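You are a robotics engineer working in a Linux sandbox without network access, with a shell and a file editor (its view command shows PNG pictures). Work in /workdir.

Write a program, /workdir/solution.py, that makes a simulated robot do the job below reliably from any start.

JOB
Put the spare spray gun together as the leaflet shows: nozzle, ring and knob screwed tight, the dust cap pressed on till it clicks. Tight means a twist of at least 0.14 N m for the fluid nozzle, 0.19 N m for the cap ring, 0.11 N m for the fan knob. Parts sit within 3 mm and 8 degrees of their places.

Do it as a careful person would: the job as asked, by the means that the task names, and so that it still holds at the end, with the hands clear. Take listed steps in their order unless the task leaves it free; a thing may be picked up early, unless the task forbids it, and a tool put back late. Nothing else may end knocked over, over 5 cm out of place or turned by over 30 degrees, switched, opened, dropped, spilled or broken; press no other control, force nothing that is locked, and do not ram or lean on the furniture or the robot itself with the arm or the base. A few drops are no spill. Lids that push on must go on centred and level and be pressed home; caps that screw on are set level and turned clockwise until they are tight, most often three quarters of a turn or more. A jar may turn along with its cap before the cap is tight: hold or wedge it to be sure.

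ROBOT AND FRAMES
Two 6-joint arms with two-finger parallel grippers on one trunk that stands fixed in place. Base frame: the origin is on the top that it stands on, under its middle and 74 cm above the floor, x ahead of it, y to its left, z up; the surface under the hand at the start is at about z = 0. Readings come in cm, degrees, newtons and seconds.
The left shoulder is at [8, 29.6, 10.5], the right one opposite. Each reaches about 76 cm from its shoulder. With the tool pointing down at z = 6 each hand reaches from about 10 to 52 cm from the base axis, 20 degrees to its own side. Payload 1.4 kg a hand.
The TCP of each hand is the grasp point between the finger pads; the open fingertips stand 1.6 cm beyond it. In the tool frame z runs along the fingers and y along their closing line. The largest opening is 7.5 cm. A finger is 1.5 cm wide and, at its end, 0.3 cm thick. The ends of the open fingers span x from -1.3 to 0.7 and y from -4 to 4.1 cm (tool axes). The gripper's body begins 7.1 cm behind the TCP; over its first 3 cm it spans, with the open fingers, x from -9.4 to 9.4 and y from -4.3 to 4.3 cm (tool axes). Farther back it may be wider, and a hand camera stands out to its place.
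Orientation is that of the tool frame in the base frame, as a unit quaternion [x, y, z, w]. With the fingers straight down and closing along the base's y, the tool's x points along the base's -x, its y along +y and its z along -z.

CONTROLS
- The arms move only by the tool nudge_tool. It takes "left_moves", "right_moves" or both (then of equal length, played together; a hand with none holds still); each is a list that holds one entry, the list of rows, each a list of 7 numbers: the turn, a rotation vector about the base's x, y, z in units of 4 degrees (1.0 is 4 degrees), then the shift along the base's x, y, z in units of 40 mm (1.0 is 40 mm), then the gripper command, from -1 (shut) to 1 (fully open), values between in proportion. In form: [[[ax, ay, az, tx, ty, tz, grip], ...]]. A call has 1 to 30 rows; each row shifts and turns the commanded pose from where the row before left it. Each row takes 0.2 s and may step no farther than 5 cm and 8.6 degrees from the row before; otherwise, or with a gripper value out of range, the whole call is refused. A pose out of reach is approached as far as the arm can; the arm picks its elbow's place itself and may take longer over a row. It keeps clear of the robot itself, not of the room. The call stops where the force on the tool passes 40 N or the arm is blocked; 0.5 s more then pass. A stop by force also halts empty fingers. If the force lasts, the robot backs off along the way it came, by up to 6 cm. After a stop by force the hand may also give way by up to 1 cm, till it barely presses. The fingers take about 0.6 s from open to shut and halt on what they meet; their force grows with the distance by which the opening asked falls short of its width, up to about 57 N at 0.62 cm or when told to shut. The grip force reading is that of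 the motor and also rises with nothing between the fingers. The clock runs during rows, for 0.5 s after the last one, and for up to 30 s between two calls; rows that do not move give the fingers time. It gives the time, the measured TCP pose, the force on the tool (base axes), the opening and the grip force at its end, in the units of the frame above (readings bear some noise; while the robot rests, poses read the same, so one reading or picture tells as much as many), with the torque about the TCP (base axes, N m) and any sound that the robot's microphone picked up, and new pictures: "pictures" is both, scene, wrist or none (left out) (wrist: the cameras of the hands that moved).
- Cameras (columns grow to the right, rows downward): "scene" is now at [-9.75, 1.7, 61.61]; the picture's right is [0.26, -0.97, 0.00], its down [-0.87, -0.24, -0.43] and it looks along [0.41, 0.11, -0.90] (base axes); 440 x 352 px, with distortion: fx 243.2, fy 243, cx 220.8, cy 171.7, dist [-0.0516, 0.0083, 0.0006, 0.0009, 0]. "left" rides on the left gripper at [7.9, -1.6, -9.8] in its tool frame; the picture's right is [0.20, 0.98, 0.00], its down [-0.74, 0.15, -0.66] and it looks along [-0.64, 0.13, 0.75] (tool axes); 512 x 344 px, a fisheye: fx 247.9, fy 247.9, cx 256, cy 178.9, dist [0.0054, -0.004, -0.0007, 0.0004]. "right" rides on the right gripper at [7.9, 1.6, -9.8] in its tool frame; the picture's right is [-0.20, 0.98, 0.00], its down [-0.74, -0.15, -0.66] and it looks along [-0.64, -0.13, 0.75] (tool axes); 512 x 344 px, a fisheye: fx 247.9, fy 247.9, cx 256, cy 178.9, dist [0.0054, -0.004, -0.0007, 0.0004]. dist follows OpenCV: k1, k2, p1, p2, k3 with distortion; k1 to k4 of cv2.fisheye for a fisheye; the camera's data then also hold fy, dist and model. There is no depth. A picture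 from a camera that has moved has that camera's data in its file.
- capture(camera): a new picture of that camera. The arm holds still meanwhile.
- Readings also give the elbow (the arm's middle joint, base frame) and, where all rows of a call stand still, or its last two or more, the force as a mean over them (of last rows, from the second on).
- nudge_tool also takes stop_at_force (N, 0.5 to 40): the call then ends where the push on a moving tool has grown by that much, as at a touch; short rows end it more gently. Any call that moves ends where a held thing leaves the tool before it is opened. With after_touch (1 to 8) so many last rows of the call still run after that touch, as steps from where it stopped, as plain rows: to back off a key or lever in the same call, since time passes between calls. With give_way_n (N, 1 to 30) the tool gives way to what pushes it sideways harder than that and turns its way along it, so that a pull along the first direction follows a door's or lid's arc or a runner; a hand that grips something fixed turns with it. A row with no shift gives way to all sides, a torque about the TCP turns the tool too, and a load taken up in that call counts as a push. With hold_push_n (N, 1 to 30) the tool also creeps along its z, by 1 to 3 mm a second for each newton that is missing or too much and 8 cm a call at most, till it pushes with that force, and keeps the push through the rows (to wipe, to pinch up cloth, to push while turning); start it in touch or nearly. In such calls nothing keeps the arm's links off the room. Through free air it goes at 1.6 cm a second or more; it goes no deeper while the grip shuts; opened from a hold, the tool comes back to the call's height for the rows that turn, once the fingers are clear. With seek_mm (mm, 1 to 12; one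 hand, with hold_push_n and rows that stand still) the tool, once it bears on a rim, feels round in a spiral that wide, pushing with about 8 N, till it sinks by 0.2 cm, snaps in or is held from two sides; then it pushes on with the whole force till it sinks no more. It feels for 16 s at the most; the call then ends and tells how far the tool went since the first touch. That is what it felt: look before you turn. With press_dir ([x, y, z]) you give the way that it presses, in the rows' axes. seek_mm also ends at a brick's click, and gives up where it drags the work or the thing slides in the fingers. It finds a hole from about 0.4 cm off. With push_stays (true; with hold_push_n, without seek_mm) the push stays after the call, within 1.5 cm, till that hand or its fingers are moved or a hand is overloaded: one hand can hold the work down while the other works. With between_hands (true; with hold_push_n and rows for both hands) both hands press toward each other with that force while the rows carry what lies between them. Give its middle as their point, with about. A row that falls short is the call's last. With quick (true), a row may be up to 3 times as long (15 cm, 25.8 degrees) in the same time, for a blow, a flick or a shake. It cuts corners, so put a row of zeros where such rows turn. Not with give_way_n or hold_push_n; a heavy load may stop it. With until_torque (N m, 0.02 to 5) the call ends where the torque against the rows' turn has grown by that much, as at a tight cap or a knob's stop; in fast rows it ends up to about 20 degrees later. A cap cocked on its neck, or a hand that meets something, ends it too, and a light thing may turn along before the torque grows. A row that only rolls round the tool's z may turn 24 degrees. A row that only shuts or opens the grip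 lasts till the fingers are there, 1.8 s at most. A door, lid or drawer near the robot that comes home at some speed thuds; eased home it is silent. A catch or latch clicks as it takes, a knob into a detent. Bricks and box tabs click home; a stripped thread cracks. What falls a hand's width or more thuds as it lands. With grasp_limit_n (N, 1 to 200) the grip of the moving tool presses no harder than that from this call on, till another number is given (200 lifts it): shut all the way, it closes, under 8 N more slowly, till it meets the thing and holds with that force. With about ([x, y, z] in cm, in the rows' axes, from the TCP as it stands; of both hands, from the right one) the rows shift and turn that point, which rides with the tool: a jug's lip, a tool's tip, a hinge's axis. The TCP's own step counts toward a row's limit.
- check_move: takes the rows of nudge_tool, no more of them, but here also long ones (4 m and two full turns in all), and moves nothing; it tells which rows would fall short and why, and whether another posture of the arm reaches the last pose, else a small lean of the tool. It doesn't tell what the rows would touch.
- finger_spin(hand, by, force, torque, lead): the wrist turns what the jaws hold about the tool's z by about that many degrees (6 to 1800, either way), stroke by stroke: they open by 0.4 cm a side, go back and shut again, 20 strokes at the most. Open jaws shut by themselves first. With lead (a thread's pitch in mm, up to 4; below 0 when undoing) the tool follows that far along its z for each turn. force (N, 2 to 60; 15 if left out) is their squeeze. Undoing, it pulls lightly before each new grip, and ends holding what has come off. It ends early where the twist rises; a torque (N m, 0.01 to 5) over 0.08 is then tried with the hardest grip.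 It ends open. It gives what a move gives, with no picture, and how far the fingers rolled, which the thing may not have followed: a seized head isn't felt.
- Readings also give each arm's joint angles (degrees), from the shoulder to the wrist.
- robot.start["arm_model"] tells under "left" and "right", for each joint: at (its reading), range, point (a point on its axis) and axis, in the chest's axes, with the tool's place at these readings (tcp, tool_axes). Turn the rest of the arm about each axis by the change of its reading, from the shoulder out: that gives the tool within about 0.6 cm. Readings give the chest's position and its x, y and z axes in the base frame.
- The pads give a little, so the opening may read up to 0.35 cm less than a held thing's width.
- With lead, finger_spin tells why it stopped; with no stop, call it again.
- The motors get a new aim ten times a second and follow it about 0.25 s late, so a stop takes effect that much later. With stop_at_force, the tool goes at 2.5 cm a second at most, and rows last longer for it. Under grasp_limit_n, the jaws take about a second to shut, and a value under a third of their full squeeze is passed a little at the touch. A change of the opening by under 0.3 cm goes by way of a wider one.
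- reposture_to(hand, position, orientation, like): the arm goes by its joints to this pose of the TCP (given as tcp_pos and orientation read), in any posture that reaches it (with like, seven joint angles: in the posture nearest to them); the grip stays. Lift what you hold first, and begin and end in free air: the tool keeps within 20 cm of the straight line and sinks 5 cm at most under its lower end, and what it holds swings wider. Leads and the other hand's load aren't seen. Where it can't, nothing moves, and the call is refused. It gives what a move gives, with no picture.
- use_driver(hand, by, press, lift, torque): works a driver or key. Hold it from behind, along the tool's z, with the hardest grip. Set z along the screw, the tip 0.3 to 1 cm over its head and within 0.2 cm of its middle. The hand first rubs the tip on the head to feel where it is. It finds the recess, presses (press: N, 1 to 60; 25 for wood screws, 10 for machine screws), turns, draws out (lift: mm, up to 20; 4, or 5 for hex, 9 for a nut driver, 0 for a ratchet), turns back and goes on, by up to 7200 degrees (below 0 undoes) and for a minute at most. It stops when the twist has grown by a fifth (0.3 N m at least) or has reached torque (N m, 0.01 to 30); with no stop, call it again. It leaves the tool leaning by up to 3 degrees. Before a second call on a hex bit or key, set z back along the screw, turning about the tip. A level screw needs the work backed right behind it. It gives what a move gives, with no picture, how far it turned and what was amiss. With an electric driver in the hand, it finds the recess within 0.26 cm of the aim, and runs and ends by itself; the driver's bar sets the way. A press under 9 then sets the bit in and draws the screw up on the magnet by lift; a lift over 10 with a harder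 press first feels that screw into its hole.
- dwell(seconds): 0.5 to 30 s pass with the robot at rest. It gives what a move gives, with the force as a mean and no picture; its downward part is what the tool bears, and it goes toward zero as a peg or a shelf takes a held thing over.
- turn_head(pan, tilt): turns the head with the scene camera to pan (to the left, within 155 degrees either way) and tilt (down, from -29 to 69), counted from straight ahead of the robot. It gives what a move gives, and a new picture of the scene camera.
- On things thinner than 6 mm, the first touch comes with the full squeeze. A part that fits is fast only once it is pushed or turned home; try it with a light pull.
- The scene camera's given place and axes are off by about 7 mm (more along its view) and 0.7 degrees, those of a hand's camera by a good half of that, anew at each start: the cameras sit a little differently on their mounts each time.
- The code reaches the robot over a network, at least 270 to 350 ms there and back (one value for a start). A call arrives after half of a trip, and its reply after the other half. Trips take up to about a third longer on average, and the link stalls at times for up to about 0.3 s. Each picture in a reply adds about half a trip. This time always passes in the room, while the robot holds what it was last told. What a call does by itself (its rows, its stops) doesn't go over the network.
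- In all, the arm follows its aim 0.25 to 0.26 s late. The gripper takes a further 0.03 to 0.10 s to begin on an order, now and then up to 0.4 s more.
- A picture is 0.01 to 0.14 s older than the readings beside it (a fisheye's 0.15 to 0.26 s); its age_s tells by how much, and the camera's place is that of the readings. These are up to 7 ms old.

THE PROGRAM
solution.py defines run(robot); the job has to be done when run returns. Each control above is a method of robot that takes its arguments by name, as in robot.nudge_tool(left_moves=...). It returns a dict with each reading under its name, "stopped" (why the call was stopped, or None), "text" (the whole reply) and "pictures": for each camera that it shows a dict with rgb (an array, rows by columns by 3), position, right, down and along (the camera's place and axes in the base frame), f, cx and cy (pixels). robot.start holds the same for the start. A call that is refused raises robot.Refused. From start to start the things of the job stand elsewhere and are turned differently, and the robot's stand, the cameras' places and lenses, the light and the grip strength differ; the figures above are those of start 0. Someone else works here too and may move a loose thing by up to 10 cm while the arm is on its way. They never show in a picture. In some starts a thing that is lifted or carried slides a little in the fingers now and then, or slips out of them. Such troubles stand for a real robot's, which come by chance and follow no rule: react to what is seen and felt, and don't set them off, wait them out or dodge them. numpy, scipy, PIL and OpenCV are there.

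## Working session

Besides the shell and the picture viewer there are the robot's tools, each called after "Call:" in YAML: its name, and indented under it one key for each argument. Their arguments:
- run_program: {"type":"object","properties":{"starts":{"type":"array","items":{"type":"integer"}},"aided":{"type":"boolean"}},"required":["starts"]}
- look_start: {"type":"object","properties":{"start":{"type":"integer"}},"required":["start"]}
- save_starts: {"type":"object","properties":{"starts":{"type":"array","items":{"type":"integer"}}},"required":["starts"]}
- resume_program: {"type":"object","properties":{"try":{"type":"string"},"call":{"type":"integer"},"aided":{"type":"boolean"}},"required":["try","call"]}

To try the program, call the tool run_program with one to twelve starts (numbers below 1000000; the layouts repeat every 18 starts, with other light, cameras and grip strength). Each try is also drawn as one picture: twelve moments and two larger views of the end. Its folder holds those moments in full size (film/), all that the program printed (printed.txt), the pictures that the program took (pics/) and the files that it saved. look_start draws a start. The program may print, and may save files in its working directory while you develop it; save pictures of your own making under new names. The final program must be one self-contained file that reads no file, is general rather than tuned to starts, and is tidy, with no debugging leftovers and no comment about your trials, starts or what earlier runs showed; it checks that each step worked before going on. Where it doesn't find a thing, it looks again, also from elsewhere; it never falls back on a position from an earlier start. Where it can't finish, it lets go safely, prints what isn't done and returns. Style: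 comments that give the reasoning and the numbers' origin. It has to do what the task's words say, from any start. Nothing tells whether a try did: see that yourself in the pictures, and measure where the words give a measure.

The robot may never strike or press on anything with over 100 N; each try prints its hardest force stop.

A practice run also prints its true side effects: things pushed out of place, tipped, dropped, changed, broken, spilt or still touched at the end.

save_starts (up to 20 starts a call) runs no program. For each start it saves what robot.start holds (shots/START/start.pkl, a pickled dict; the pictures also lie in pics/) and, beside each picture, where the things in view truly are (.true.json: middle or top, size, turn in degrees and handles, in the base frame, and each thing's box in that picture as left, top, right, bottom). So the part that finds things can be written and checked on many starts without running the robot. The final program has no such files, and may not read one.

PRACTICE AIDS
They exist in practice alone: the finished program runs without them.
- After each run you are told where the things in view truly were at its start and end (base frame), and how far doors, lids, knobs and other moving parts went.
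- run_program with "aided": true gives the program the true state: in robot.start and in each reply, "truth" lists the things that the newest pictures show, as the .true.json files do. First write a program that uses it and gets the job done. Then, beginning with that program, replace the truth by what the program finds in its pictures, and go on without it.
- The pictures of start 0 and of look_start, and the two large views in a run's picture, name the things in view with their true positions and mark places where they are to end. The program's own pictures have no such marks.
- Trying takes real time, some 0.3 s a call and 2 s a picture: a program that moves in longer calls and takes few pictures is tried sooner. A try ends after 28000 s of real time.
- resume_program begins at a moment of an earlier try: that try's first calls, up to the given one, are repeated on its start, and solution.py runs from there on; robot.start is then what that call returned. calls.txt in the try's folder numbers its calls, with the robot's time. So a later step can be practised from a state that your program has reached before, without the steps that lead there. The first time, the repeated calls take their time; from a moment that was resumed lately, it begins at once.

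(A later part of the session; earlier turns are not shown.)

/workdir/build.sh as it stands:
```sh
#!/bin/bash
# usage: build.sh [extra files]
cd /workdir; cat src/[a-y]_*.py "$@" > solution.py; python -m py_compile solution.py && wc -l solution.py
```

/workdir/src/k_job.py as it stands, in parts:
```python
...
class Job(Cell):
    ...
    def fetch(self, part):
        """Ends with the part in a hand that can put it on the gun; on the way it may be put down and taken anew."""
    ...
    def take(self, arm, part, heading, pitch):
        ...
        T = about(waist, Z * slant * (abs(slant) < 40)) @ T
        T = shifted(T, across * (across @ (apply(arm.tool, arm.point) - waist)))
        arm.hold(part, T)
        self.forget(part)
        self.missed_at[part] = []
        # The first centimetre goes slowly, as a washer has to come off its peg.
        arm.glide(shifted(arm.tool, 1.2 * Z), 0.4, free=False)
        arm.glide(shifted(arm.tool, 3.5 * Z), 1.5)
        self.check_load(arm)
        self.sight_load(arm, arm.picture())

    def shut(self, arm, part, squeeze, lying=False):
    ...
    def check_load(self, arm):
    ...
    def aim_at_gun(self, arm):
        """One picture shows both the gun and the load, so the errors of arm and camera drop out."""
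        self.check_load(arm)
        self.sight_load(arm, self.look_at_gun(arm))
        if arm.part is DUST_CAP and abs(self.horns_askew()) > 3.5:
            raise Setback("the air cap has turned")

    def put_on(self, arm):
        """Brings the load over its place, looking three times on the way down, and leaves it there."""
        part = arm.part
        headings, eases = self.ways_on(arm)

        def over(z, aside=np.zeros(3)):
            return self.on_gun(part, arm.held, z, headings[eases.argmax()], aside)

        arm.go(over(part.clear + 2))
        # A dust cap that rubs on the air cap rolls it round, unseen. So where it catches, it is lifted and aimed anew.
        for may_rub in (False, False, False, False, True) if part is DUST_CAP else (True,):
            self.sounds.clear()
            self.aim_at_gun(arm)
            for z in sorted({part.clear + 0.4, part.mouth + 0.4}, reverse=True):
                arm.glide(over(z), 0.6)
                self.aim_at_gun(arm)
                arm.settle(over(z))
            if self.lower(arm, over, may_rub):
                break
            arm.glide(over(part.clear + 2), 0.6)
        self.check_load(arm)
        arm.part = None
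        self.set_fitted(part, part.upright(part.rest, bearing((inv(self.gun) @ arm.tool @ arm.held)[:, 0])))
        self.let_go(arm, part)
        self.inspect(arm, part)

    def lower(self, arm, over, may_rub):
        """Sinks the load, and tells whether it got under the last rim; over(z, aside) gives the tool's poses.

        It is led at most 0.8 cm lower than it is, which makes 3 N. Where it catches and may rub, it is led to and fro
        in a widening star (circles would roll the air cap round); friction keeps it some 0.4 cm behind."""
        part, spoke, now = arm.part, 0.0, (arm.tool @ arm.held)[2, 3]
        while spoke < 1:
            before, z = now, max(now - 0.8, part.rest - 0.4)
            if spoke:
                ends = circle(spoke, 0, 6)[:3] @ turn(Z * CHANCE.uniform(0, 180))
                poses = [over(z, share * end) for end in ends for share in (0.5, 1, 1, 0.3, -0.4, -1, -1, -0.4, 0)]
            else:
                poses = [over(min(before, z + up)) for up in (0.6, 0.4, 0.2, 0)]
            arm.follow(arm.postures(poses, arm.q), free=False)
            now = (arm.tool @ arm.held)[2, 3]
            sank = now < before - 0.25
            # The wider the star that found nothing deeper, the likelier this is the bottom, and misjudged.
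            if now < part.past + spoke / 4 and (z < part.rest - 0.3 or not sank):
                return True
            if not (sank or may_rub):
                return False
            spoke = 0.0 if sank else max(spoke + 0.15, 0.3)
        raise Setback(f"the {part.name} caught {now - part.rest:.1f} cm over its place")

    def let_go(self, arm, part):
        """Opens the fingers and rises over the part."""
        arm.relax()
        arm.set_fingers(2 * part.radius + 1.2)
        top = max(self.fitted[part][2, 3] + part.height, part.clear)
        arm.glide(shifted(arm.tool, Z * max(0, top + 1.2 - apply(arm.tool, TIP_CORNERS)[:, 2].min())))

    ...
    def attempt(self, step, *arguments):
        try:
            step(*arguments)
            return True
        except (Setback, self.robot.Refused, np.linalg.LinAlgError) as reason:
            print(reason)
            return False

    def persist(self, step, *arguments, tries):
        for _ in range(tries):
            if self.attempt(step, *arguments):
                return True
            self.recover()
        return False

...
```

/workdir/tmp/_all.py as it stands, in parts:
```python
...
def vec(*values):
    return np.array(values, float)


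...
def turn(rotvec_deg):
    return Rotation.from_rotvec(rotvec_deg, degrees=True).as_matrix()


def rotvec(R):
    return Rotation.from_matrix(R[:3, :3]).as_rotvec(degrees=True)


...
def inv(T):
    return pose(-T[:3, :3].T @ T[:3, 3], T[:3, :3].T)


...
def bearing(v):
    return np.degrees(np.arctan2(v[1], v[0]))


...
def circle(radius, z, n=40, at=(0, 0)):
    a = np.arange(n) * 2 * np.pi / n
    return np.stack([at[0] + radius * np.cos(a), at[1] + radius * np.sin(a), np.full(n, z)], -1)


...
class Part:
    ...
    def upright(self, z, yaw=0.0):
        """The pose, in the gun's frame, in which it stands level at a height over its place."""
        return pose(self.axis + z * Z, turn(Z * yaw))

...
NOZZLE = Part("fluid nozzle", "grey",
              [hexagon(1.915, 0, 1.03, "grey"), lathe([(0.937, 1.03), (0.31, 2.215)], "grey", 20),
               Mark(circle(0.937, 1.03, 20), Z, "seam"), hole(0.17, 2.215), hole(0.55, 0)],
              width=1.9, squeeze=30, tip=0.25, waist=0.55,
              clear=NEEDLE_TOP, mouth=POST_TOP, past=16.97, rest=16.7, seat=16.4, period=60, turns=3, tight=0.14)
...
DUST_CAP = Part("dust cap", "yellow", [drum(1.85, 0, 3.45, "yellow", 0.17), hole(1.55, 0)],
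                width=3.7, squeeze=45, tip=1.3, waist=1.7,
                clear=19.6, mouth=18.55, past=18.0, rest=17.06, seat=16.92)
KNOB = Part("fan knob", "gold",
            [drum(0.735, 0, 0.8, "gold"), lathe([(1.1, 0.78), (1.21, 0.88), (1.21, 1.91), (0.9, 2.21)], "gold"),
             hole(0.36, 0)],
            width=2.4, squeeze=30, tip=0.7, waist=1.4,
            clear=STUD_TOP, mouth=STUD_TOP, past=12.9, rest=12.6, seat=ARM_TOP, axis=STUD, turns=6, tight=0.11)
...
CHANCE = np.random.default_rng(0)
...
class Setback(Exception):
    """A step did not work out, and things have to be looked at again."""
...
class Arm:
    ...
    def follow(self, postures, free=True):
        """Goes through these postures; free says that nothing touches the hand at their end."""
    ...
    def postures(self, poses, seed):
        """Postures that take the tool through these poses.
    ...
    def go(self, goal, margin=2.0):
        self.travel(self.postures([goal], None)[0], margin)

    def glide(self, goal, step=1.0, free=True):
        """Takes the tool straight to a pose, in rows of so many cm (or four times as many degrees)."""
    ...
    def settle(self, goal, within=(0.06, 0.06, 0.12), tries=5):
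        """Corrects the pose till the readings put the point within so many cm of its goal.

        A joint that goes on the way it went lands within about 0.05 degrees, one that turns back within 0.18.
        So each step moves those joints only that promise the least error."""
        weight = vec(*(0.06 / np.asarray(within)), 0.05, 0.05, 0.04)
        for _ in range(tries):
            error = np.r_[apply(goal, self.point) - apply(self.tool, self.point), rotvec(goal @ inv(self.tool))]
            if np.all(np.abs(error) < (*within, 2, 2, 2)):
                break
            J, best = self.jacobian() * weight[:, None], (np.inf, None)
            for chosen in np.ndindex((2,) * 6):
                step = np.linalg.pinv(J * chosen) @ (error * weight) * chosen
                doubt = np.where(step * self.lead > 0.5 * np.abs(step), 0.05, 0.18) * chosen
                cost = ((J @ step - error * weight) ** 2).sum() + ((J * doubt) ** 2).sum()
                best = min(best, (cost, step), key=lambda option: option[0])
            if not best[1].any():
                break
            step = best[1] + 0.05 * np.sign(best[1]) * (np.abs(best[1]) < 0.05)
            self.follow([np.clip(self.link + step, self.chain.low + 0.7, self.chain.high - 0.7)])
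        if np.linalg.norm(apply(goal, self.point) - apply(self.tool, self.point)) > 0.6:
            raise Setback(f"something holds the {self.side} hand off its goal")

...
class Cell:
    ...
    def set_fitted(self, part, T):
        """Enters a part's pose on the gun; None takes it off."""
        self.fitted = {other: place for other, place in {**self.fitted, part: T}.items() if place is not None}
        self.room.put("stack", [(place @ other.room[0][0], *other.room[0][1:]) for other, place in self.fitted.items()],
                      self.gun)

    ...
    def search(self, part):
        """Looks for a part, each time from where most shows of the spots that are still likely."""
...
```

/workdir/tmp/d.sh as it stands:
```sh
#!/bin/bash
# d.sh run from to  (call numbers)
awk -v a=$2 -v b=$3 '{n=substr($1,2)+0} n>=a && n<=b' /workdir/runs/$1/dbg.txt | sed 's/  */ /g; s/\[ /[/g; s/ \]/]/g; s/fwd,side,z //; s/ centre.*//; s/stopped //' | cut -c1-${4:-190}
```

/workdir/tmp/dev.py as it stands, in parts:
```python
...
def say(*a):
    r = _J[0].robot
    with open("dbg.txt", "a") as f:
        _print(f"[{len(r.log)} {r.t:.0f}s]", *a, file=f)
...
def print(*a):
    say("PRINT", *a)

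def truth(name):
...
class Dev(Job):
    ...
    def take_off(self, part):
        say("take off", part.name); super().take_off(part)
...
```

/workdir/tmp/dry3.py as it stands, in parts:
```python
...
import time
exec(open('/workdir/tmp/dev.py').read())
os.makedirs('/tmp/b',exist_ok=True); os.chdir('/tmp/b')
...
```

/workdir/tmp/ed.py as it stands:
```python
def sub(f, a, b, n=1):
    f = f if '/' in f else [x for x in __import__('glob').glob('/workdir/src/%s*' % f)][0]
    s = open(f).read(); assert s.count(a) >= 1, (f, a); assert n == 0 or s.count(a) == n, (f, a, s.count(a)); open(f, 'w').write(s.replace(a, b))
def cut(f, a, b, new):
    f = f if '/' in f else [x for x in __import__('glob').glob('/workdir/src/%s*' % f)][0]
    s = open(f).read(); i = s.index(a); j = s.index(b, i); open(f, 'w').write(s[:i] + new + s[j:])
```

```bash
cd /workdir; cp -r src tmp/src_v8; cat > tmp/e1.py <<'E'
import sys; sys.path.insert(0,'/workdir/tmp'); from ed import *
cut('k_', '        arm.go(over(part.clear + 2))\n', '        self.check_load(arm)\n        arm.part = None\n', '''        arm.go(over(part.clear + 2))
        for attempts_left in range(5)[::-1]:
            self.sounds.clear()
            # A dust cap that rubs on the air cap rolls it round, unseen; so that is left to the last attempt.
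            if self.approach(arm, over) and self.lower(arm, over, may_rub=part is not DUST_CAP or not attempts_left):
                break
            arm.glide(over(part.clear + 2), 0.6)
        else:
            raise Setback(f"the {part.name} does not go on")
''')
cut('k_', '    def lower(self, arm, over, may_rub):\n', '    def let_go(self', '''    def load_offset(self, arm):
        """The middle of the load's underside, in the gun's axes, from the foot of its place's axis."""
        return (inv(self.gun) @ arm.tool @ arm.held)[:3, 3] - arm.part.axis

    def approach(self, arm, over):
        """Aims the load from three heights, the last just over the mouth. Tells whether it got there freely."""
        part = arm.part
        self.aim_at_gun(arm)
        for z in sorted({part.clear + 0.4, part.mouth + 0.4}, reverse=True):
            arm.glide(over(z), 0.6, free=z > part.clear)
            self.aim_at_gun(arm)
            if z < part.clear and self.load_offset(arm)[2] > part.clear - 0.1:
                return False
            arm.settle(over(z))
        return True

    def lower(self, arm, over, may_rub):
        """Sinks the load, and tells whether it got under the last rim; over(z, aside) gives the tool's poses.

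        It is led at most 0.8 cm lower than it is, which makes 3 N. Where it catches and may rub, it is led to and fro
        in a widening star (circles would roll the air cap round); friction keeps it some 0.4 cm behind."""
        part, spoke, now = arm.part, 0.0, self.load_offset(arm)
        while spoke < 1:
            before, z = now[2], max(now[2] - 0.8, part.rest - 0.4)
            if spoke:
                # The soft wrist lets a part that bears on a rim slide ahead, so the star is shifted against that.
                ends = circle(spoke, 0, 6)[:3] @ turn(Z * CHANCE.uniform(0, 180))
                poses = [over(z, share * end - now * (1, 1, 0))
                         for end in ends for share in (0.5, 1, 1, 0.3, -0.4, -1, -1, -0.4, 0)]
            else:
                poses = [over(min(before, z + up)) for up in (0.6, 0.4, 0.2, 0)]
            arm.follow(arm.postures(poses, arm.q), free=False)
            now = self.load_offset(arm)
            sank = now[2] < before - 0.25
            # A part that goes on reads up to 0.3 cm off the axis; one that reads twice that is sliding down beside it.
            if np.hypot(*now[:2]) > 0.6:
                return False
            # The wider the star that found nothing deeper, the likelier this is the bottom, and misjudged.
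            if now[2] < part.past + spoke / 4 and (z < part.rest - 0.3 or not sank):
                return True
            if not (sank or may_rub):
                return False
            spoke = 0.0 if sank else max(spoke + 0.15, 0.3)
        raise Setback(f"the {part.name} caught {now[2] - part.rest:.1f} cm over its place")

''')
sub('k_', '''"""Brings the load over its place, looking three times on the way down, and leaves it there."""''', '''"""Brings the load to its place and leaves it there. Where it catches, it is lifted and aimed anew."""''')
sub('h_', '''        weight = vec(*(0.06 / np.asarray(within)), 0.05, 0.05, 0.04)
''', '''        weight = vec(*(0.06 / np.asarray(within)), 0.05, 0.05, 0.04)
        # The steps are reckoned as linear, which holds for small turns only.
        if np.linalg.norm(rotvec(goal @ inv(self.tool))) > 6:
            self.glide(goal)
''')
E
cat tmp/ed.py; python tmp/e1.py; sed -n '/def put_on/,/def load_offset/p' src/k_job.py; awk 'length>120{print FILENAME": "FNR}' src/*.py; cat tmp/t_cap.py; cat tmp/t_drop.py | head -40
```

```text
def sub(f, a, b, n=1):
    f = f if '/' in f else [x for x in __import__('glob').glob('/workdir/src/%s*' % f)][0]
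    s = open(f).read(); assert s.count(a) >= 1, (f, a); assert n == 0 or s.count(a) == n, (f, a, s.count(a)); open(f, 'w').write(s.replace(a, b))
def cut(f, a, b, new):
    f = f if '/' in f else [x for x in __import__('glob').glob('/workdir/src/%s*' % f)][0]
    s = open(f).read(); i = s.index(a); j = s.index(b, i); open(f, 'w').write(s[:i] + new + s[j:])
    def put_on(self, arm):
        """Brings the load to its place and leaves it there. Where it catches, it is lifted and aimed anew."""
        part = arm.part
        headings, eases = self.ways_on(arm)

        def over(z, aside=np.zeros(3)):
            return self.on_gun(part, arm.held, z, headings[eases.argmax()], aside)

        arm.go(over(part.clear + 2))
        for attempts_left in range(5)[::-1]:
            self.sounds.clear()
            # A dust cap that rubs on the air cap rolls it round, unseen; so that is left to the last attempt.
            if self.approach(arm, over) and self.lower(arm, over, may_rub=part is not DUST_CAP or not attempts_left):
                break
            arm.glide(over(part.clear + 2), 0.6)
        else:
            raise Setback(f"the {part.name} does not go on")
        self.check_load(arm)
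        arm.part = None
        self.set_fitted(part, part.upright(part.rest, bearing((inv(self.gun) @ arm.tool @ arm.held)[:, 0])))
        self.let_go(arm, part)
        self.inspect(arm, part)

    def load_offset(self, arm):

class Trial(Dev):
    def lower(self, arm, over, may_rub):
        a = truth("air cap"); ok = super().lower(arm, over, may_rub)
        if arm.part is DUST_CAP: say("CAP", ok, may_rub, a, "->", truth("air cap"), "|", truth("dust cap"))
        return ok
    def complete(self, part):
        if part is DUST_CAP:
            while self.cycles < 6:
                self.cycles += 1
                if part in self.fitted: self.take_off(part)
                self.align_horns(); self.put_on(self.fetch(part))
                say("CYCLE", self.sounds, truth("air cap"))
                if self.clicked: break
        if part is not KNOB: super().complete(part)
    cycles = 0

def true_of(name):
    r = _J[0].robot
    for _, _, rep in r.log[::-1] + [(0, 0, r.start)]:
        t = rep.get("truth") or []
        for x in (t["things"] if isinstance(t, dict) else t):
            if x["name"] == name: return x

class Dropper(Dev):
    def drop(self, arm, height, tilt):
        part = arm.part
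        spots = grid((14, 45, 2.0), (-30, 31, 2.0), (0, 1))
        spots = spots[(self.room.distance(spots, ["table"]) > 6) & (flat_distance(spots, arm.tool[:3, 3]) < 22)]
        pitch = 180 - lean_of(arm.tool)
        goals = np.array([pose(spot + Z * height, hand_axes(bearing(spot - arm.chain.base) + self.rng.uniform(-70, 70), pitch + tilt * self.rng.choice([-1, 1]) * self.rng.uniform(.7, 1)))
                          for spot in spots[self.rng.integers(len(spots), size=400)]])
        q, room = arm.solve(goals); good = (room > 3) & (arm.clearance(q) > 1)
        if good.any(): arm.travel(q[good][0])
        arm.set_fingers(part.width + 1.5); arm.set_fingers(0); arm.play([arm.aim] * 3)
        say("DROPPED", part.name, height, tilt, good.sum(), arm.tool[:3, 3])
        self.attempt(self.check_load, arm); self.recover()
```

```bash
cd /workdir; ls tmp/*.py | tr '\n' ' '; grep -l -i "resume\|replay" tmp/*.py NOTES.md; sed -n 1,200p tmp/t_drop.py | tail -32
```

```text
tmp/_all.py tmp/arm0.py tmp/ba.py tmp/base.py tmp/c1.py tmp/cam.py tmp/crop.py tmp/dev.py tmp/dims.py tmp/dry.py tmp/dry2.py tmp/dry3.py tmp/e1.py tmp/ed.py tmp/expA.py tmp/expB.py tmp/expC.py tmp/f1.py tmp/f2.py tmp/f3.py tmp/f4.py tmp/f5.py tmp/fal.py tmp/final_a.py tmp/final_b.py tmp/i1.py tmp/i2.py tmp/i3.py tmp/i4.py tmp/j1.py tmp/j2.py tmp/j3.py tmp/j4.py tmp/k1.py tmp/k10.py tmp/k11.py tmp/k12.py tmp/k13.py tmp/k14.py tmp/k2.py tmp/k3.py tmp/k4.py tmp/k5.py tmp/k6.py tmp/k7.py tmp/k8.py tmp/k9.py tmp/kin.py tmp/l1.py tmp/l2.py tmp/l3.py tmp/l4.py tmp/l5.py tmp/l6.py tmp/l7.py tmp/l8.py tmp/logged.py tmp/mo.py tmp/mont.py tmp/p1.py tmp/p2.py tmp/p3.py tmp/p4.py tmp/p5.py tmp/probe.py tmp/r1.py tmp/r2.py tmp/r3.py tmp/s1.py tmp/s2.py tmp/sh.py tmp/sol_012.py tmp/stars.py tmp/sum.py tmp/t1.py tmp/t10.py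 tmp/t2.py tmp/t3.py tmp/t4.py tmp/t5.py tmp/t6.py tmp/t6b.py tmp/t7.py tmp/t8.py tmp/t9.py tmp/t_101.py tmp/t_cap.py tmp/t_check.py tmp/t_data.py tmp/t_drop.py tmp/t_full.py tmp/t_rec.py tmp/v.py tmp/k10.py
tmp/l5.py

def true_of(name):
    r = _J[0].robot
    for _, _, rep in r.log[::-1] + [(0, 0, r.start)]:
        t = rep.get("truth") or []
        for x in (t["things"] if isinstance(t, dict) else t):
            if x["name"] == name: return x

class Dropper(Dev):
    def drop(self, arm, height, tilt):
        part = arm.part
        spots = grid((14, 45, 2.0), (-30, 31, 2.0), (0, 1))
        spots = spots[(self.room.distance(spots, ["table"]) > 6) & (flat_distance(spots, arm.tool[:3, 3]) < 22)]
        pitch = 180 - lean_of(arm.tool)
        goals = np.array([pose(spot + Z * height, hand_axes(bearing(spot - arm.chain.base) + self.rng.uniform(-70, 70), pitch + tilt * self.rng.choice([-1, 1]) * self.rng.uniform(.7, 1)))
                          for spot in spots[self.rng.integers(len(spots), size=400)]])
        q, room = arm.solve(goals); good = (room > 3) & (arm.clearance(q) > 1)
        if good.any(): arm.travel(q[good][0])
        arm.set_fingers(part.width + 1.5); arm.set_fingers(0); arm.play([arm.aim] * 3)
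        say("DROPPED", part.name, height, tilt, good.sum(), arm.tool[:3, 3])
        self.attempt(self.check_load, arm); self.recover()
```

```bash
cd /workdir; cat > tmp/t_bias.py <<'E'


class Trial(Dev):
    rng = np.random.default_rng(5)
    def work(self):
        self.persist(self.look_round, None, tries=2)
        for part in (KNOB, NOZZLE):
            true_axis = part.axis.copy()
            for cycle in range(6):
                angle = cycle * 60 + self.rng.uniform(-20, 20)
                def go():
                    if part in self.fitted: self.take_off(part)
                    arm = self.fetch(part)
                    bias = inv(self.gun)[:3, :3] @ turn(Z * (arm.heading + angle)) @ X * 0.22
                    part.axis, self.true_axis = true_axis + bias, true_axis
                    say("BIAS", part.name, round(angle))
                    try: self.put_on(arm)
                    finally: part.axis = true_axis
                    say("RESULT OK", truth(part.name))
                self.persist(go, tries=2)
    def let_go(self, arm, part):
        part.axis = self.true_axis
        self.set_fitted(part, part.upright(part.rest, bearing(self.fitted[part][:, 0])))
        super().let_go(arm, part)
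E
./build.sh tmp/dev.py tmp/t_bias.py
```

```text
2579 solution.py
```

Call:
run_program:
  starts: [124,569,30,11]
  aided: true

```text
start 124: the program ran to its end; ended at 590 s after 294 calls; force stops 0; side effects: none; picture: runs/043_start124/film.png
truly, at the start (base frame, cm): air baffle middle [31.3, 46.8, 2.2], turned -89.0 degrees; nozzle seal middle [31.4, 40.6, 2.0], turned -89.0 degrees; air cap middle [25.3, 3.4, 1.8], turned 55.0 degrees; fluid nozzle middle [22.3, 30.3, 1.1], turned -130.0 degrees; cap ring middle [21.3, -15.4, 1.4], turned -179.0 degrees; dust cap middle [37.6, 9.6, 1.7], turned 38.0 degrees; fan knob middle [45.8, 6.6, 1.1], turned 12.0 degrees; peg board middle [31.4, 43.8, 1.2], turned -89.0 degrees; leaflet middle [57.1, 31.9, 13.3], turned -93.0 degrees; sealed lacquer tin middle [70.5, -34.0, 3.9], turned -130.0 degrees
truly, at the end (base frame, cm): air baffle middle [31.3, 46.8, 2.2], turned -89.0 degrees; nozzle seal middle [31.4, 40.6, 2.0], turned -89.0 degrees; air cap middle [25.3, 3.4, 1.8], turned 55.0 degrees; fluid nozzle middle [30.5, 19.0, 17.8], turned 5.0 degrees; cap ring middle [21.3, -15.4, 1.4], turned -179.0 degrees; dust cap middle [37.6, 9.6, 1.7], turned 38.0 degrees; fan knob middle [30.5, 12.4, 13.7], turned 164.0 degrees; peg board middle [31.4, 43.8, 1.2], turned -89.0 degrees; leaflet middle [57.1, 31.9, 13.3], turned -93.0 degrees
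time 589.0 calls 294

start 569: the program ran to its end; ended at 613 s after 261 calls; force stops 0; side effects: none; picture: runs/043_start569/film.png
truly, at the start (base frame, cm): air baffle middle [33.5, 18.1, 2.2], turned -83.0 degrees; nozzle seal middle [34.2, 12.0, 2.0], turned -83.0 degrees; air cap middle [14.7, 7.0, 1.8], turned -77.0 degrees; fluid nozzle middle [17.5, -5.9, 1.1], turned 20.0 degrees; cap ring middle [27.4, -21.5, 1.4], turned 104.0 degrees; fan knob middle [16.6, -23.2, 1.1], turned 137.0 degrees; peg board middle [33.9, 15.2, 1.2], turned -83.0 degrees; leaflet middle [56.5, 7.9, 13.3], turned -94.0 degrees; sealed lacquer tin middle [65.5, -49.0, 3.9], turned -130.0 degrees; painted swatch middle [66.5, 56.0, 0.9], turned -65.0 degrees
truly, at the end (base frame, cm): air baffle middle [33.5, 18.1, 2.2], turned -83.0 degrees; nozzle seal middle [34.2, 12.0, 2.0], turned -83.0 degrees; air cap middle [14.7, 7.0, 1.8], turned -77.0 degrees; fluid nozzle middle [25.5, 4.0, 17.8], turned 96.0 degrees; cap ring middle [27.4, -21.5, 1.4], turned 104.0 degrees; dust cap middle [16.4, -37.1, 1.7], turned -129.0 degrees; fan knob middle [11.5, -26.7, 1.1], turned 139.0 degrees; peg board middle [33.9, 15.2, 1.2], turned -83.0 degrees; leaflet middle [56.5, 7.9, 13.3], turned -94.0 degrees
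time 612.9 calls 261

start 30: the program ran to its end; ended at 700 s after 327 calls; force stops 0; side effects: none; picture: runs/043_start30/film.png
truly, at the start (base frame, cm): air baffle middle [36.0, 33.8, 2.2], turned -87.0 degrees; nozzle seal middle [36.3, 27.6, 2.0], turned -87.0 degrees; air cap middle [10.7, -14.8, 1.8], turned 115.0 degrees; fluid nozzle middle [26.0, 4.3, 1.1], turned 13.0 degrees; cap ring middle [9.5, -5.0, 1.4], turned -133.0 degrees; dust cap middle [16.7, 11.2, 1.7], turned 97.0 degrees; fan knob middle [31.4, 0.5, 1.1], turned -40.0 degrees; peg board middle [36.2, 30.8, 1.2], turned -87.0 degrees; leaflet middle [61.3, 6.4, 13.3], turned -72.0 degrees; sealed lacquer tin middle [70.5, -39.0, 3.9], turned -130.0 degrees
truly, at the end (base frame, cm): air baffle middle [36.0, 33.8, 2.2], turned -87.0 degrees; nozzle seal middle [36.3, 27.6, 2.0], turned -87.0 degrees; air cap middle [10.7, -14.8, 1.8], turned 115.0 degrees; fluid nozzle middle [30.5, 14.0, 17.8], turned -5.0 degrees; cap ring middle [9.5, -5.0, 1.4], turned -133.0 degrees; dust cap middle [16.7, 11.2, 1.7], turned 97.0 degrees; fan knob middle [30.5, 7.4, 13.7], turned -19.0 degrees; peg board middle [36.2, 30.8, 1.2], turned -87.0 degrees; leaflet middle [61.3, 6.4, 13.3], turned -72.0 degrees
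time 699.5 calls 327

start 11: the program ran to its end; ended at 1132 s after 464 calls; force stops 0; side effects: none; picture: runs/043_start11/film.png
truly, at the start (base frame, cm): air baffle middle [33.5, 18.1, 2.2], turned -83.0 degrees; nozzle seal middle [34.2, 12.0, 2.0], turned -83.0 degrees; air cap middle [14.7, 7.0, 1.8], turned -77.0 degrees; fluid nozzle middle [17.5, -5.9, 1.1], turned 20.0 degrees; cap ring middle [27.4, -21.5, 1.4], turned 104.0 degrees; fan knob middle [16.6, -23.2, 1.1], turned 137.0 degrees; peg board middle [33.9, 15.2, 1.2], turned -83.0 degrees; leaflet middle [56.5, 7.9, 13.3], turned -94.0 degrees; sealed lacquer tin middle [65.5, -49.0, 3.9], turned -130.0 degrees; painted swatch middle [66.5, 56.0, 0.9], turned -65.0 degrees
truly, at the end (base frame, cm): air baffle middle [33.5, 18.1, 2.2], turned -83.0 degrees; nozzle seal middle [34.2, 12.0, 2.0], turned -83.0 degrees; air cap middle [14.7, 7.0, 1.8], turned -77.0 degrees; fluid nozzle middle [25.5, 4.0, 17.8], turned 156.0 degrees; cap ring middle [27.4, -21.5, 1.4], turned 104.0 degrees; dust cap middle [16.4, -37.1, 1.7], turned -129.0 degrees; fan knob middle [25.5, -2.6, 13.7], turned 179.0 degrees; peg board middle [33.9, 15.2, 1.2], turned -83.0 degrees; leaflet middle [56.5, 7.9, 13.3], turned -94.0 degrees
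time 1131.5 calls 464
```

```bash
cd /workdir; cat > tmp/b1.py <<'E'
import glob,re,sys,numpy as np
for d in sorted(glob.glob(f'runs/{sys.argv[1]}_*/dbg.txt')):
    print(d.split('/')[1]); out=''
    for l in open(d):
        m=re.search(r'\] +(from|sink|star) fwd,side,z \[(.*?)\]',l)
        if 'BIAS' in l: print('  ',out[:200]) if out else 0; out=l.split()[0]+' '+l.split('BIAS')[1].strip()[-10:]+': '
        elif m: out+={'from':'|','sink':'.','star':'*'}[m[1]]
        elif 'RESULT' in l: out+=' OK'
        elif 'PRINT' in l or 'Traceback' in l: out+=' <'+l.split('PRINT')[-1].strip()[:60]+'>'
    print('  ',out[:300])
E
python tmp/b1.py 043
```

```text
043_start11
   [26 an knob 12: |..**. OK
   [49 an knob 72: |..*. OK <something holds the left hand back> <something holds the left hand back>
   [72 n knob 121:  <the left arm stopped in row 7 (left hand): the held thing le> <the fan knob slipped out of the fingers> <the fan knob is not where it seemed to lie> <the fan knob was not found> <the
   [249  nozzle -4: |..***** <the fluid nozzle caught 0.5 cm over its place>
   [268  nozzle -4: |..***** <the fluid nozzle caught 0.5 cm over its place>
   [311  nozzle 42: |..*. OK
   [342 nozzle 102: |.. OK
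   [366 nozzle 200: |..*. OK
   [395 nozzle 246: |..****. OK
   [427 nozzle 289: |.***** <the fluid nozzle caught 0.6 cm over its place>
   [442 nozzle 289: |..****. OK
043_start124
   [24 an knob 12: |.. OK
   [44 an knob 72: |... OK
   [64 n knob 121: |..*. OK <something holds the left hand back> <the left arm stopped in row 5 (left hand): the held thing le>
   [87 n knob 171:  <the fan knob slipped out of the fingers> <something holds the left hand back> <the left arm stopped in row 5 (left hand): the held thing le>
   [104 n knob 222:  <the fan knob slipped out of the fingers> <something holds the left hand back> <something holds the left hand back> <the left arm stopped in row 6 (left hand): the held thing le> <th
   [145  nozzle 42:  <something holds the left hand back> <the fluid nozzle lies otherwise than it seemed> <something holds the left hand back>
   [174 nozzle 102: |..****. OK <something holds the left hand back>
   [210 nozzle 200: |.****. OK <something holds the left hand back>
   [249 nozzle 246: |..***** <the fluid nozzle caught 0.5 cm over its place>
   [272 nozzle 289: |..****. OK
043_start30
   [38 an knob 12: |..*. OK
   [59 an knob 72: |... OK
   [78 n knob 121: |.. OK
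   [98 n knob 171: |..**. OK
   [123 n knob 222: |..***** OK
   [153 n knob 295: |..*. OK
   [181  nozzle -4: |..***. OK
   [208  nozzle 42: |.. OK
   [232 nozzle 102: |.*. OK
   [256 nozzle 200: |..*. OK
   [280 nozzle 246: |..*****. OK
   [307 nozzle 289: |.*****. OK
043_start569
    <the fan knob is not where it was seen> <the fan knob seems to lie where no hand can grip it> <the fan knob seems to lie where no hand can grip it> <the fan knob seems to lie where no hand can grip i
   [102  nozzle -4: |..***. OK
   [128  nozzle 42: |..***. OK
   [156 nozzle 102: |.. OK
   [181 nozzle 200: |..****. OK
   [210 nozzle 246: |..*****. OK
   [242 nozzle 289: |.*****. OK
```

```bash
cd /workdir; bash tmp/d.sh 043_start11 60 90 170 | head -40; echo ...; bash tmp/d.sh 043_start124 72 100 170 | head -30; echo ...;  bash tmp/d.sh 043_start124 132 150 170 | head -24
```

```text
[62 131s] sits fan knob [0.01 -6.64 13.71] foot 12.61 lean 0 yaw 62 TRUE [25.5, -2.6, 13.7] foot 12.6 yaw -164.0 tilt 0
[62 131s] RESULT OK TRUE [25.5, -2.6, 13.7] foot 12.6 yaw -164.0 tilt 0
[62 131s] take off fan knob
[69 144s] regrip fan knob left pitch -20 [3. -121.] gap 2.24
[70 146s] PRINT something holds the left hand back
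[72 149s] PRINT something holds the left hand back
[72 149s] BIAS fan knob 121
[73 151s] PRINT the left arm in row 7 (left hand): the held thing left the tool; the commanded pose is now the measured one
[74 153s] PRINT the fan knob slipped out of the fingers
[75 154s] search fan knob
[81 170s] found [35.3 -2.37 1.11] foot 0.00 lean 0 yaw -0 0.5 TRUE [25.5, -2.6, 13.7] foot 12.6 yaw 179.0 tilt 0
[81 170s] examine fan knob
[84 179s] gun True [0.62 0.44 0.08 -0.16 -0. 1.09]
[88 192s] gun True [-0.23 0.25 -0.01 0.02 0.02 0.09]
...
[72 132s] star [0.27 0.22 12.58] lean [-0.81 -0.65] yaw 162 F [-3.3 -0.2 -2.4] gap 2.26
[73 134s] sink [0.27 0.22 12.58] lean [-0.76 -0.65] yaw 162 F [1.6 -1.8 2.8] gap 2.26
[77 138s] sits fan knob [0. -6.64 13.73] foot 12.63 lean 0 yaw 162 TRUE [30.5, 12.4, 13.7] foot 12.6 yaw 171.0 tilt 0
[77 138s] RESULT OK TRUE [30.5, 12.4, 13.7] foot 12.6 yaw 171.0 tilt 0
[77 138s] take off fan knob
[84 151s] regrip fan knob left pitch -20 [32. -102.] gap 2.26
[85 153s] PRINT something holds the left hand back
[87 157s] PRINT the left arm in row 5 (left hand): the held thing left the tool; the commanded pose is now the measured one
[87 157s] BIAS fan knob 171
[92 165s] sits fan knob [-0. -6.64 13.74] foot 12.64 lean 0 yaw 70 TRUE [30.5, 12.4, 13.7] foot 12.6 yaw 164.0 tilt 0
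[92 165s] PRINT the fan knob slipped out of the fingers
[93 167s] take off fan knob
...
[133 249s] look 0.87 [23.02 30.32 1.15] foot 0.05 lean 0 yaw -9 TRUE [22.3, 30.3, 1.1] foot 0.0 yaw -130.0 tilt 0
[135 251s] look 0.84 [23.06 30.19 1.23] foot 0.12 lean 0 yaw -11 TRUE [22.3, 30.3, 1.1] foot 0.0 yaw -130.0 tilt 0
[137 254s] look 0.57 [23.08 30.29 1.22] foot 0.11 lean 0 yaw -13 TRUE [22.3, 30.3, 1.1] foot 0.0 yaw -130.0 tilt 0
[141 260s] shut 1.84 30 F [2.8 -1.2 4.4]
[143 263s] PRINT something holds the left hand back
[145 266s] BIAS fluid nozzle 42
[147 271s] load True change [-0. 0. 0.01 -0.48 -0.05 0.01] [-5.55 0.72 21.97] lean [-7.81 -13.73] yaw -111 F [-0.8 -0.2 -2.1] gap 1.84 TRUE [25.2, 21.7, 23.0] foot 21.6 y
[148 275s] PRINT something holds the left hand back
[149 276s] put down fluid nozzle
[149 276s] plan fluid nozzle 0.96 left heading -36 pitch 25 [16. 8. 1.11] foot 0.00 lean 0 yaw 174
[149 276s] plan fluid nozzle 0.89 left heading 93 pitch 25 [20. 36. 1.11] foot 0.00 lean 0 yaw 3
[149 276s] plan fluid nozzle 0.97 left heading -74 pitch 25 [16. -4. 1.11] foot 0.00 lean 0 yaw -164
[149 276s] plan fluid nozzle 0.89 left heading -86 pitch 25 [20. 20. 1.11] foot 0.00 lean 0 yaw -176
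[149 276s] plan fluid nozzle 0.97 left heading 4 pitch 25 [36. 32. 1.11] foot 0.00 lean 0 yaw -86
[149 276s] plan fluid nozzle 0.91 left heading -122 pitch 25 [12. 12. 1.11] foot 0.00 lean 0 yaw 148
```

```bash
cd /workdir; cat src/j_plan.py; bash tmp/d.sh 043_start569 0 45 170 | head -24
```

```text
# ---------------------------------------------------------------- choosing grips

# The wrist cannot point straight down as high up as the gun's top, so the hand leans forward by a pitch.
# It closes on a part's sides, and keeps that pitch, and so the part upright, until it lets go.
PITCHES = np.arange(-40, 51, 5)
SWINGS = np.arange(-140, 141, 5)     # headings, counted from the way the arm reaches out
SLACK = 2.3                         # how much wider than a part the fingers open
TIP_CORNERS = vec((0.4, 0, 1.6), (0.7, 0, 1.3), (-0.62, 0, 1.6))
AT_GUN, AT_TABLE = ("gun", "stack"), ("table", "board")     # what the fingertips may touch there
# What a grip is worth, against 1 for the best, that only serves to put a part down again: better placed or stood up,
# just turned round, or held anyhow.
DETOUR, TURN_ROUND, SLANTING = 1e-3, 1e-5, 1e-8


def grip_on(part, T, heading, pitch):
    """The tool's pose for a part that lies so: the vertical through its waist runs up the middle of the blades."""
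    R, waist = hand_axes(0, pitch), apply(T, Z * part.waist)
    tips = waist[2] - (part.waist - part.tip if lean_of(T) < 45 else 0.7)
    ahead = R[0] @ (0.009 * pitch - 0.08, 0, 1.3)
    return pose((*waist[:2], max(tips, 0.05)), turn(Z * heading)) @ pose((-ahead, 0, -(TIP_CORNERS @ R[2]).min()), R)


def squared_up(part, T, heading):
    """The nearest heading at which the fingers close across a lying part, or on two flats of the nozzle."""
    if lies(T):
        return heading - wrap(heading - bearing(T[:, 2]), 180)
    return heading - wrap(heading + 90 - bearing(T[:, 0]), 60) if part is NOZZLE else heading


def room_round(arm, part, postures, touching=(), skip=()):
    """The clearance (cm) of a hand that is open round a part."""
    return arm.clearance(postures, [part.name, "berth", *skip], part.width + SLACK, touching)


def ease(arm, part, poses, rise, touching):
    """How well (over 0: feasible, up to 1) an arm can take these poses round a part, and go straight up from them."""
    flat = poses.reshape(-1, 4, 4)
    result = np.ones(len(flat))
    for lift in (0, rise):
        good = np.flatnonzero(result > 0)
        if len(good):
            postures, room = arm.solve(pose(lift * Z) @ flat[good])
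            margins = [(room - 1.5) / 6, (room_round(arm, part, postures, touching) - 0.3) / 2,
                       (arm.chain.reach_left(postures) - 2) / 7]
            if touching is not AT_GUN:
                # Away from the gun's top the hand is placed to some 5 mm only; a tight spot is the last resort.
                clear = room_round(arm, part, postures, skip=[*AT_TABLE, "stand"])
                margins.append(np.maximum((clear - 0.9) / 2, DETOUR * (clear - 0.3) / 2))
            result[good] = np.min([result[good], *margins], 0)
    return np.maximum(result, 0).reshape(poses.shape[:-2])


def in_view(arm, part, poses):
    """Tells (from 0.1 to 1) how freely the hand's camera sees what is between the fingertips at these poses."""
    line = np.linspace(Z, arm.mount[:3, 3], 10)[3:]
    points = np.einsum("...ij,bj->...bi", poses[..., :3, :3], line) + poses[..., None, :3, 3]
    return 0.1 + 0.9 * ramp(arm.room.distance(points, [part.name, "berth", "table"]).min(-1), 0.2, 1.5)


def spun_round(poses, spot, headings):
    """Poses for the heading 0, turned about the vertical through a spot to each of the headings."""
    return np.array([about(spot, Z * heading) for heading in headings]) @ np.array(poses)[:, None]


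def widest(headings, eases):
    """The widest range of feasible headings, clockwise from above."""
    edges = np.flatnonzero(np.diff(np.r_[0, eases > 0.05, 0])).reshape(-1, 2)
    if not len(edges):
        return 0.0, 0.0
    first, end = max(edges, key=np.diff)
    return headings[end - 1], headings[first]


# Among equals, the hand that faces the way the arm reaches out leaves most room for corrections.
FACING = 1 - 0.3 * (SWINGS / 140) ** 2
# A pitch of about 22 degrees gives the best pictures and leaves the wrist room.
LEANING = np.exp(-((PITCHES - 22) / 35) ** 2)


class Grips:
    """The ease, by pitch and heading, with which an arm can grip a part that lies so."""

    def __init__(self, arm, part, T, rise, touching):
        spot = apply(T, Z * part.waist)
        self.headings = bearing(spot - arm.chain.base) + SWINGS
        poses = spun_round([grip_on(part, T, 0, pitch) for pitch in PITCHES], spot, self.headings)
        self.ease = ease(arm, part, poses, rise, touching) * FACING * CHANCE.uniform(0.93, 1, poses.shape[:2])
        if touching is AT_GUN:
            self.ease[PITCHES < 5] = 0
        self.strokes = np.array([widest(self.headings, row) for row in self.ease])
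        self.spans = self.strokes[:, 0] - self.strokes[:, 1]
        self.ease *= in_view(arm, part, poses)


def best_pick(arm, part, T, at_gun, gun_y):
    """The best (value, heading, pitch) for taking up a loose part. With over DETOUR it can go straight on the gun."""
    grips = Grips(arm, part, T, 4, AT_TABLE)
    if part.lowest(T) < BOARD_TOP / 2:
        # The board's place is known only roughly, so a fingertip that seems to meet it is not ruled out.
        grips.ease = 0.1 * grips.ease + 0.9 * Grips(arm, part, T, 4, ["table"]).ease
    headings = squared_up(part, T, grips.headings)
    square = np.abs(headings - grips.headings) <= 2.5
    if lean_of(T) < 45:
        onward = np.tile(at_gun.ease.max(1)[:, None], len(headings))
        if part is AIR_CAP:
            # The heading at the gun has to bring the horns along its y.
            fits = np.abs(wrap(at_gun.headings - headings[:, None] + bearing(T[:, 0]) - gun_y, 180)) <= 2.5
            onward = (at_gun.ease[:, None] * fits).max(2)
        if part.turns:
            onward *= np.minimum(0.3 + at_gun.spans / 150, 1)[:, None]
        onward = np.maximum(onward, DETOUR) * LEANING[:, None]
    elif lies(T):
        # Turning the hand from one end of its pitches to the other stands a lying part up.
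        top_ahead = np.cos(np.radians(headings - bearing(T[:, 2]))) > 0
        needed = PITCHES[:, None] + np.where(top_ahead, 1, -1) * lean_of(T)
        onward = np.maximum(DETOUR * ramp(np.abs(needed - 2.5), 62, 42), TURN_ROUND * LEANING[:, None])
    else:
        onward = DETOUR * ramp(np.abs(PITCHES - 2.5), 15, 42)[:, None]
    # A slanting grip on a lying part is unsure, but may get it out of a corner.
    value = grips.ease * np.where(square, onward, SLANTING * lies(T))
    row, column = np.unravel_index(value.argmax(), value.shape)
    return value[row, column], np.where(square, headings, grips.headings)[column], PITCHES[row]
[5 14s] gun True [-1. -0.93 0.21 -0.2 -0.88 -0.67]
[9 22s] gun True [-0.25 -0.16 0.19 0.01 -0.12 0.02]
[13 34s] calibrated left gun [25.64 3.6 0.41] {'affle': ([34.0, 18.0], 0.84), ' seal': ([34.0, 12.0], 0.9), 'ozzle': ([18.0, -6.0], 0.86), 'r cap': ([15.0, 7.0], 0.89), '
[13 34s] plan fan knob 0.13 left heading -119 pitch 45 [16.83 -23.72 1.03] foot -0.08 lean 0 yaw -0
[13 34s] take fan knob
[15 42s] look 0.00 [14.97 -26.97 1.17] foot 0.06 lean 0 yaw -0 TRUE [11.5, -26.7, 1.1] foot 0.0 yaw 139.0 tilt 0
[15 42s] PRINT the fan knob is not where it was seen
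[16 44s] search fan knob
[22 64s] found [12.37 -26.07 1.1] foot -0.01 lean 0 yaw 0 0.5 TRUE [11.5, -26.7, 1.1] foot 0.0 yaw 139.0 tilt 0
[22 64s] plan fan knob 0 left heading -224 pitch -40 [12.37 -26.07 1.1] foot -0.01 lean 0 yaw 0
[22 64s] PRINT the fan knob seems to lie where no hand can grip it
[22 64s] search fan knob
[24 71s] gun True [0.42 0.56 0.06 -0.42 -0.08 1.45]
[26 76s] gun True [-0.4 -0.11 -0. -0.04 -0.04 0.38]
[28 81s] gun True [-0.15 0.17 0.02 0.08 0.02 0.05]
[30 86s] gun True [0.17 -0.09 0.04 -0.04 0.16 -0.09]
[32 88s] calibrated right gun [25.65 4.15 0.29] {'affle': ([34.0, 18.0], 0.88), ' seal': ([34.0, 12.0], 0.9), 'ozzle': ([18.0, -6.0], 0.87), 'r cap': ([15.0, 7.0], 0.89),
[34 93s] found [11.69 -26.89 1.04] foot -0.06 lean 0 yaw 0 0.8 TRUE [11.5, -26.7, 1.1] foot 0.0 yaw 139.0 tilt 0
[34 93s] plan fan knob 0 left heading -224 pitch -40 [11.69 -26.89 1.04] foot -0.06 lean 0 yaw 0
[34 93s] PRINT the fan knob seems to lie where no hand can grip it
[35 96s] search fan knob
[41 113s] found [11.42 -27.04 1.02] foot -0.09 lean 0 yaw -0 0.84 TRUE [11.5, -26.7, 1.1] foot 0.0 yaw 139.0 tilt 0
[41 113s] plan fan knob 0 left heading -225 pitch -40 [11.42 -27.04 1.02] foot -0.09 lean 0 yaw -0
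[41 113s] PRINT the fan knob seems to lie where no hand can grip it
```

```bash
cd /workdir; cat tmp/j4.py; python tmp/j4.py 043_start124 139 149 200; ls runs/043_start569/film runs/043_start569/pics | head -50 | tr '\n' ' '
```

```text
from v import *
L=loadlog(sys.argv[1]); a,b=int(sys.argv[2]),int(sys.argv[3])
for i,(n,kw,r) in enumerate(L['calls']):
    if a<=i+1<=b and n!='capture':
        side=[k[:-6] for k in kw if k.endswith('_moves')]
        if not side: print(i+1,n); continue
        side=side[0]; rows=np.array(kw[side+'_moves'][0])
        t=r['text']; notes=[l for l in t.split('\n') if not any(l.startswith(k) for k in ('left_','right_','time_s','chest','head','truth'))]
        print(i+1,side[0],len(rows),'d',(rows[:,3:6].sum(0)*4).round(1),'p',r[side+'_tcp_pos'],'q',np.delete(r[side+'_joint angles'],2),' '.join(notes)[:int(sys.argv[4]) if len(sys.argv)>4 else 200])
139 l 2 d [-1.1  0.1 -0.1] p [22.58, 29.92, 1.69] q [ 10.7 -19.6 145.1  54.2 114.9  84.9] left joints allow a turn about the tool's z of: [70.0, -30.0]
140 l 2 d [-0.5  0.1  0. ] p [22.54, 29.95, 1.7] q [ 10.5 -20.  145.3  54.1 114.7  84.9] left joints allow a turn about the tool's z of: [70.0, -30.0]
141 l 2 d [0. 0. 0.] p [21.72, 30.11, 1.67] q [ 10.4 -20.4 145.7  55.6 114.6  84.3] left joints allow a turn about the tool's z of: [70.0, -30.0]
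142 l 5 d [-1.   0.2  1.4] p [19.42, 30.52, 2.38] q [ 10.4 -23.1 145.7  61.9 114.5  84.2] left joints allow a turn about the tool's z of: [70.0, -30.0]
143 l 4 d [-2.5  0.5  2.4] p [17.07, 31.0, 4.72] q [ 10.1 -30.5 144.1  71.6 114.5  83.6] left joints allow a turn about the tool's z of: [60.0, -30.0]
144 l 3 d [0. 0. 0.] p [17.06, 31.0, 4.72] q [ 10.1 -30.5 144.1  71.6 114.5  83.6] left joints allow a turn about the tool's z of: [60.0, -30.0]
145 l 2 d [ 0.4 -0.1  0.8] p [17.45, 30.95, 5.62] q [  9.9 -32.4 142.7  72.7 114.5  83.5] left joints allow a turn about the tool's z of: [60.0, -30.0]
146 l 23 d [ 7.8 -8.8 17.7] p [25.16, 22.26, 23.2] q [ 36.8 -26.  102.8  75.  109.9   5. ] left joints allow a turn about the tool's z of: [140.0, -120.0]
148 l 12 d [ 7.8 -1.9 -1.4] p [32.75, 20.25, 21.79] q [ 19.7 -11.6  95.7  66.4  87.7  -6.5] left joints allow a turn about the tool's z of: [120.0, -130.0]
149 l 3 d [0. 0. 0.] p [32.76, 20.26, 21.79] q [ 19.7 -11.6  95.7  66.5  87.8  -6.5] left joints allow a turn about the tool's z of: [120.0, -130.0]
runs/043_start569/film: 00_0s.png 01_29s.png 02_71s.png 03_102s.png 04_130s.png 05_159s.png 06_212s.png 07_247s.png 08_304s.png 09_382s.png 10_533s.png 11_613s.png  runs/043_start569/pics: 000_left.json 000_left.png 000_right.json 000_right.png 000_scene.json 000_scene.png 004_scene.json 004_scene.png 006_left.json 006_left.png 009_left.json 009_left.png 011_left.json 011_left.png 014_left.json 014_left.png 016_left.json 016_left.png 019_left.json 019_left.png 023_left.json 023_left.png 026_left.json 026_left.png 029_scene.json 029_scene.png 032_right.json 032_right.png 034_right.json 034_right.png 037_right.json 037_right.png 040_right.json 040_right.png 042_right.json 
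```

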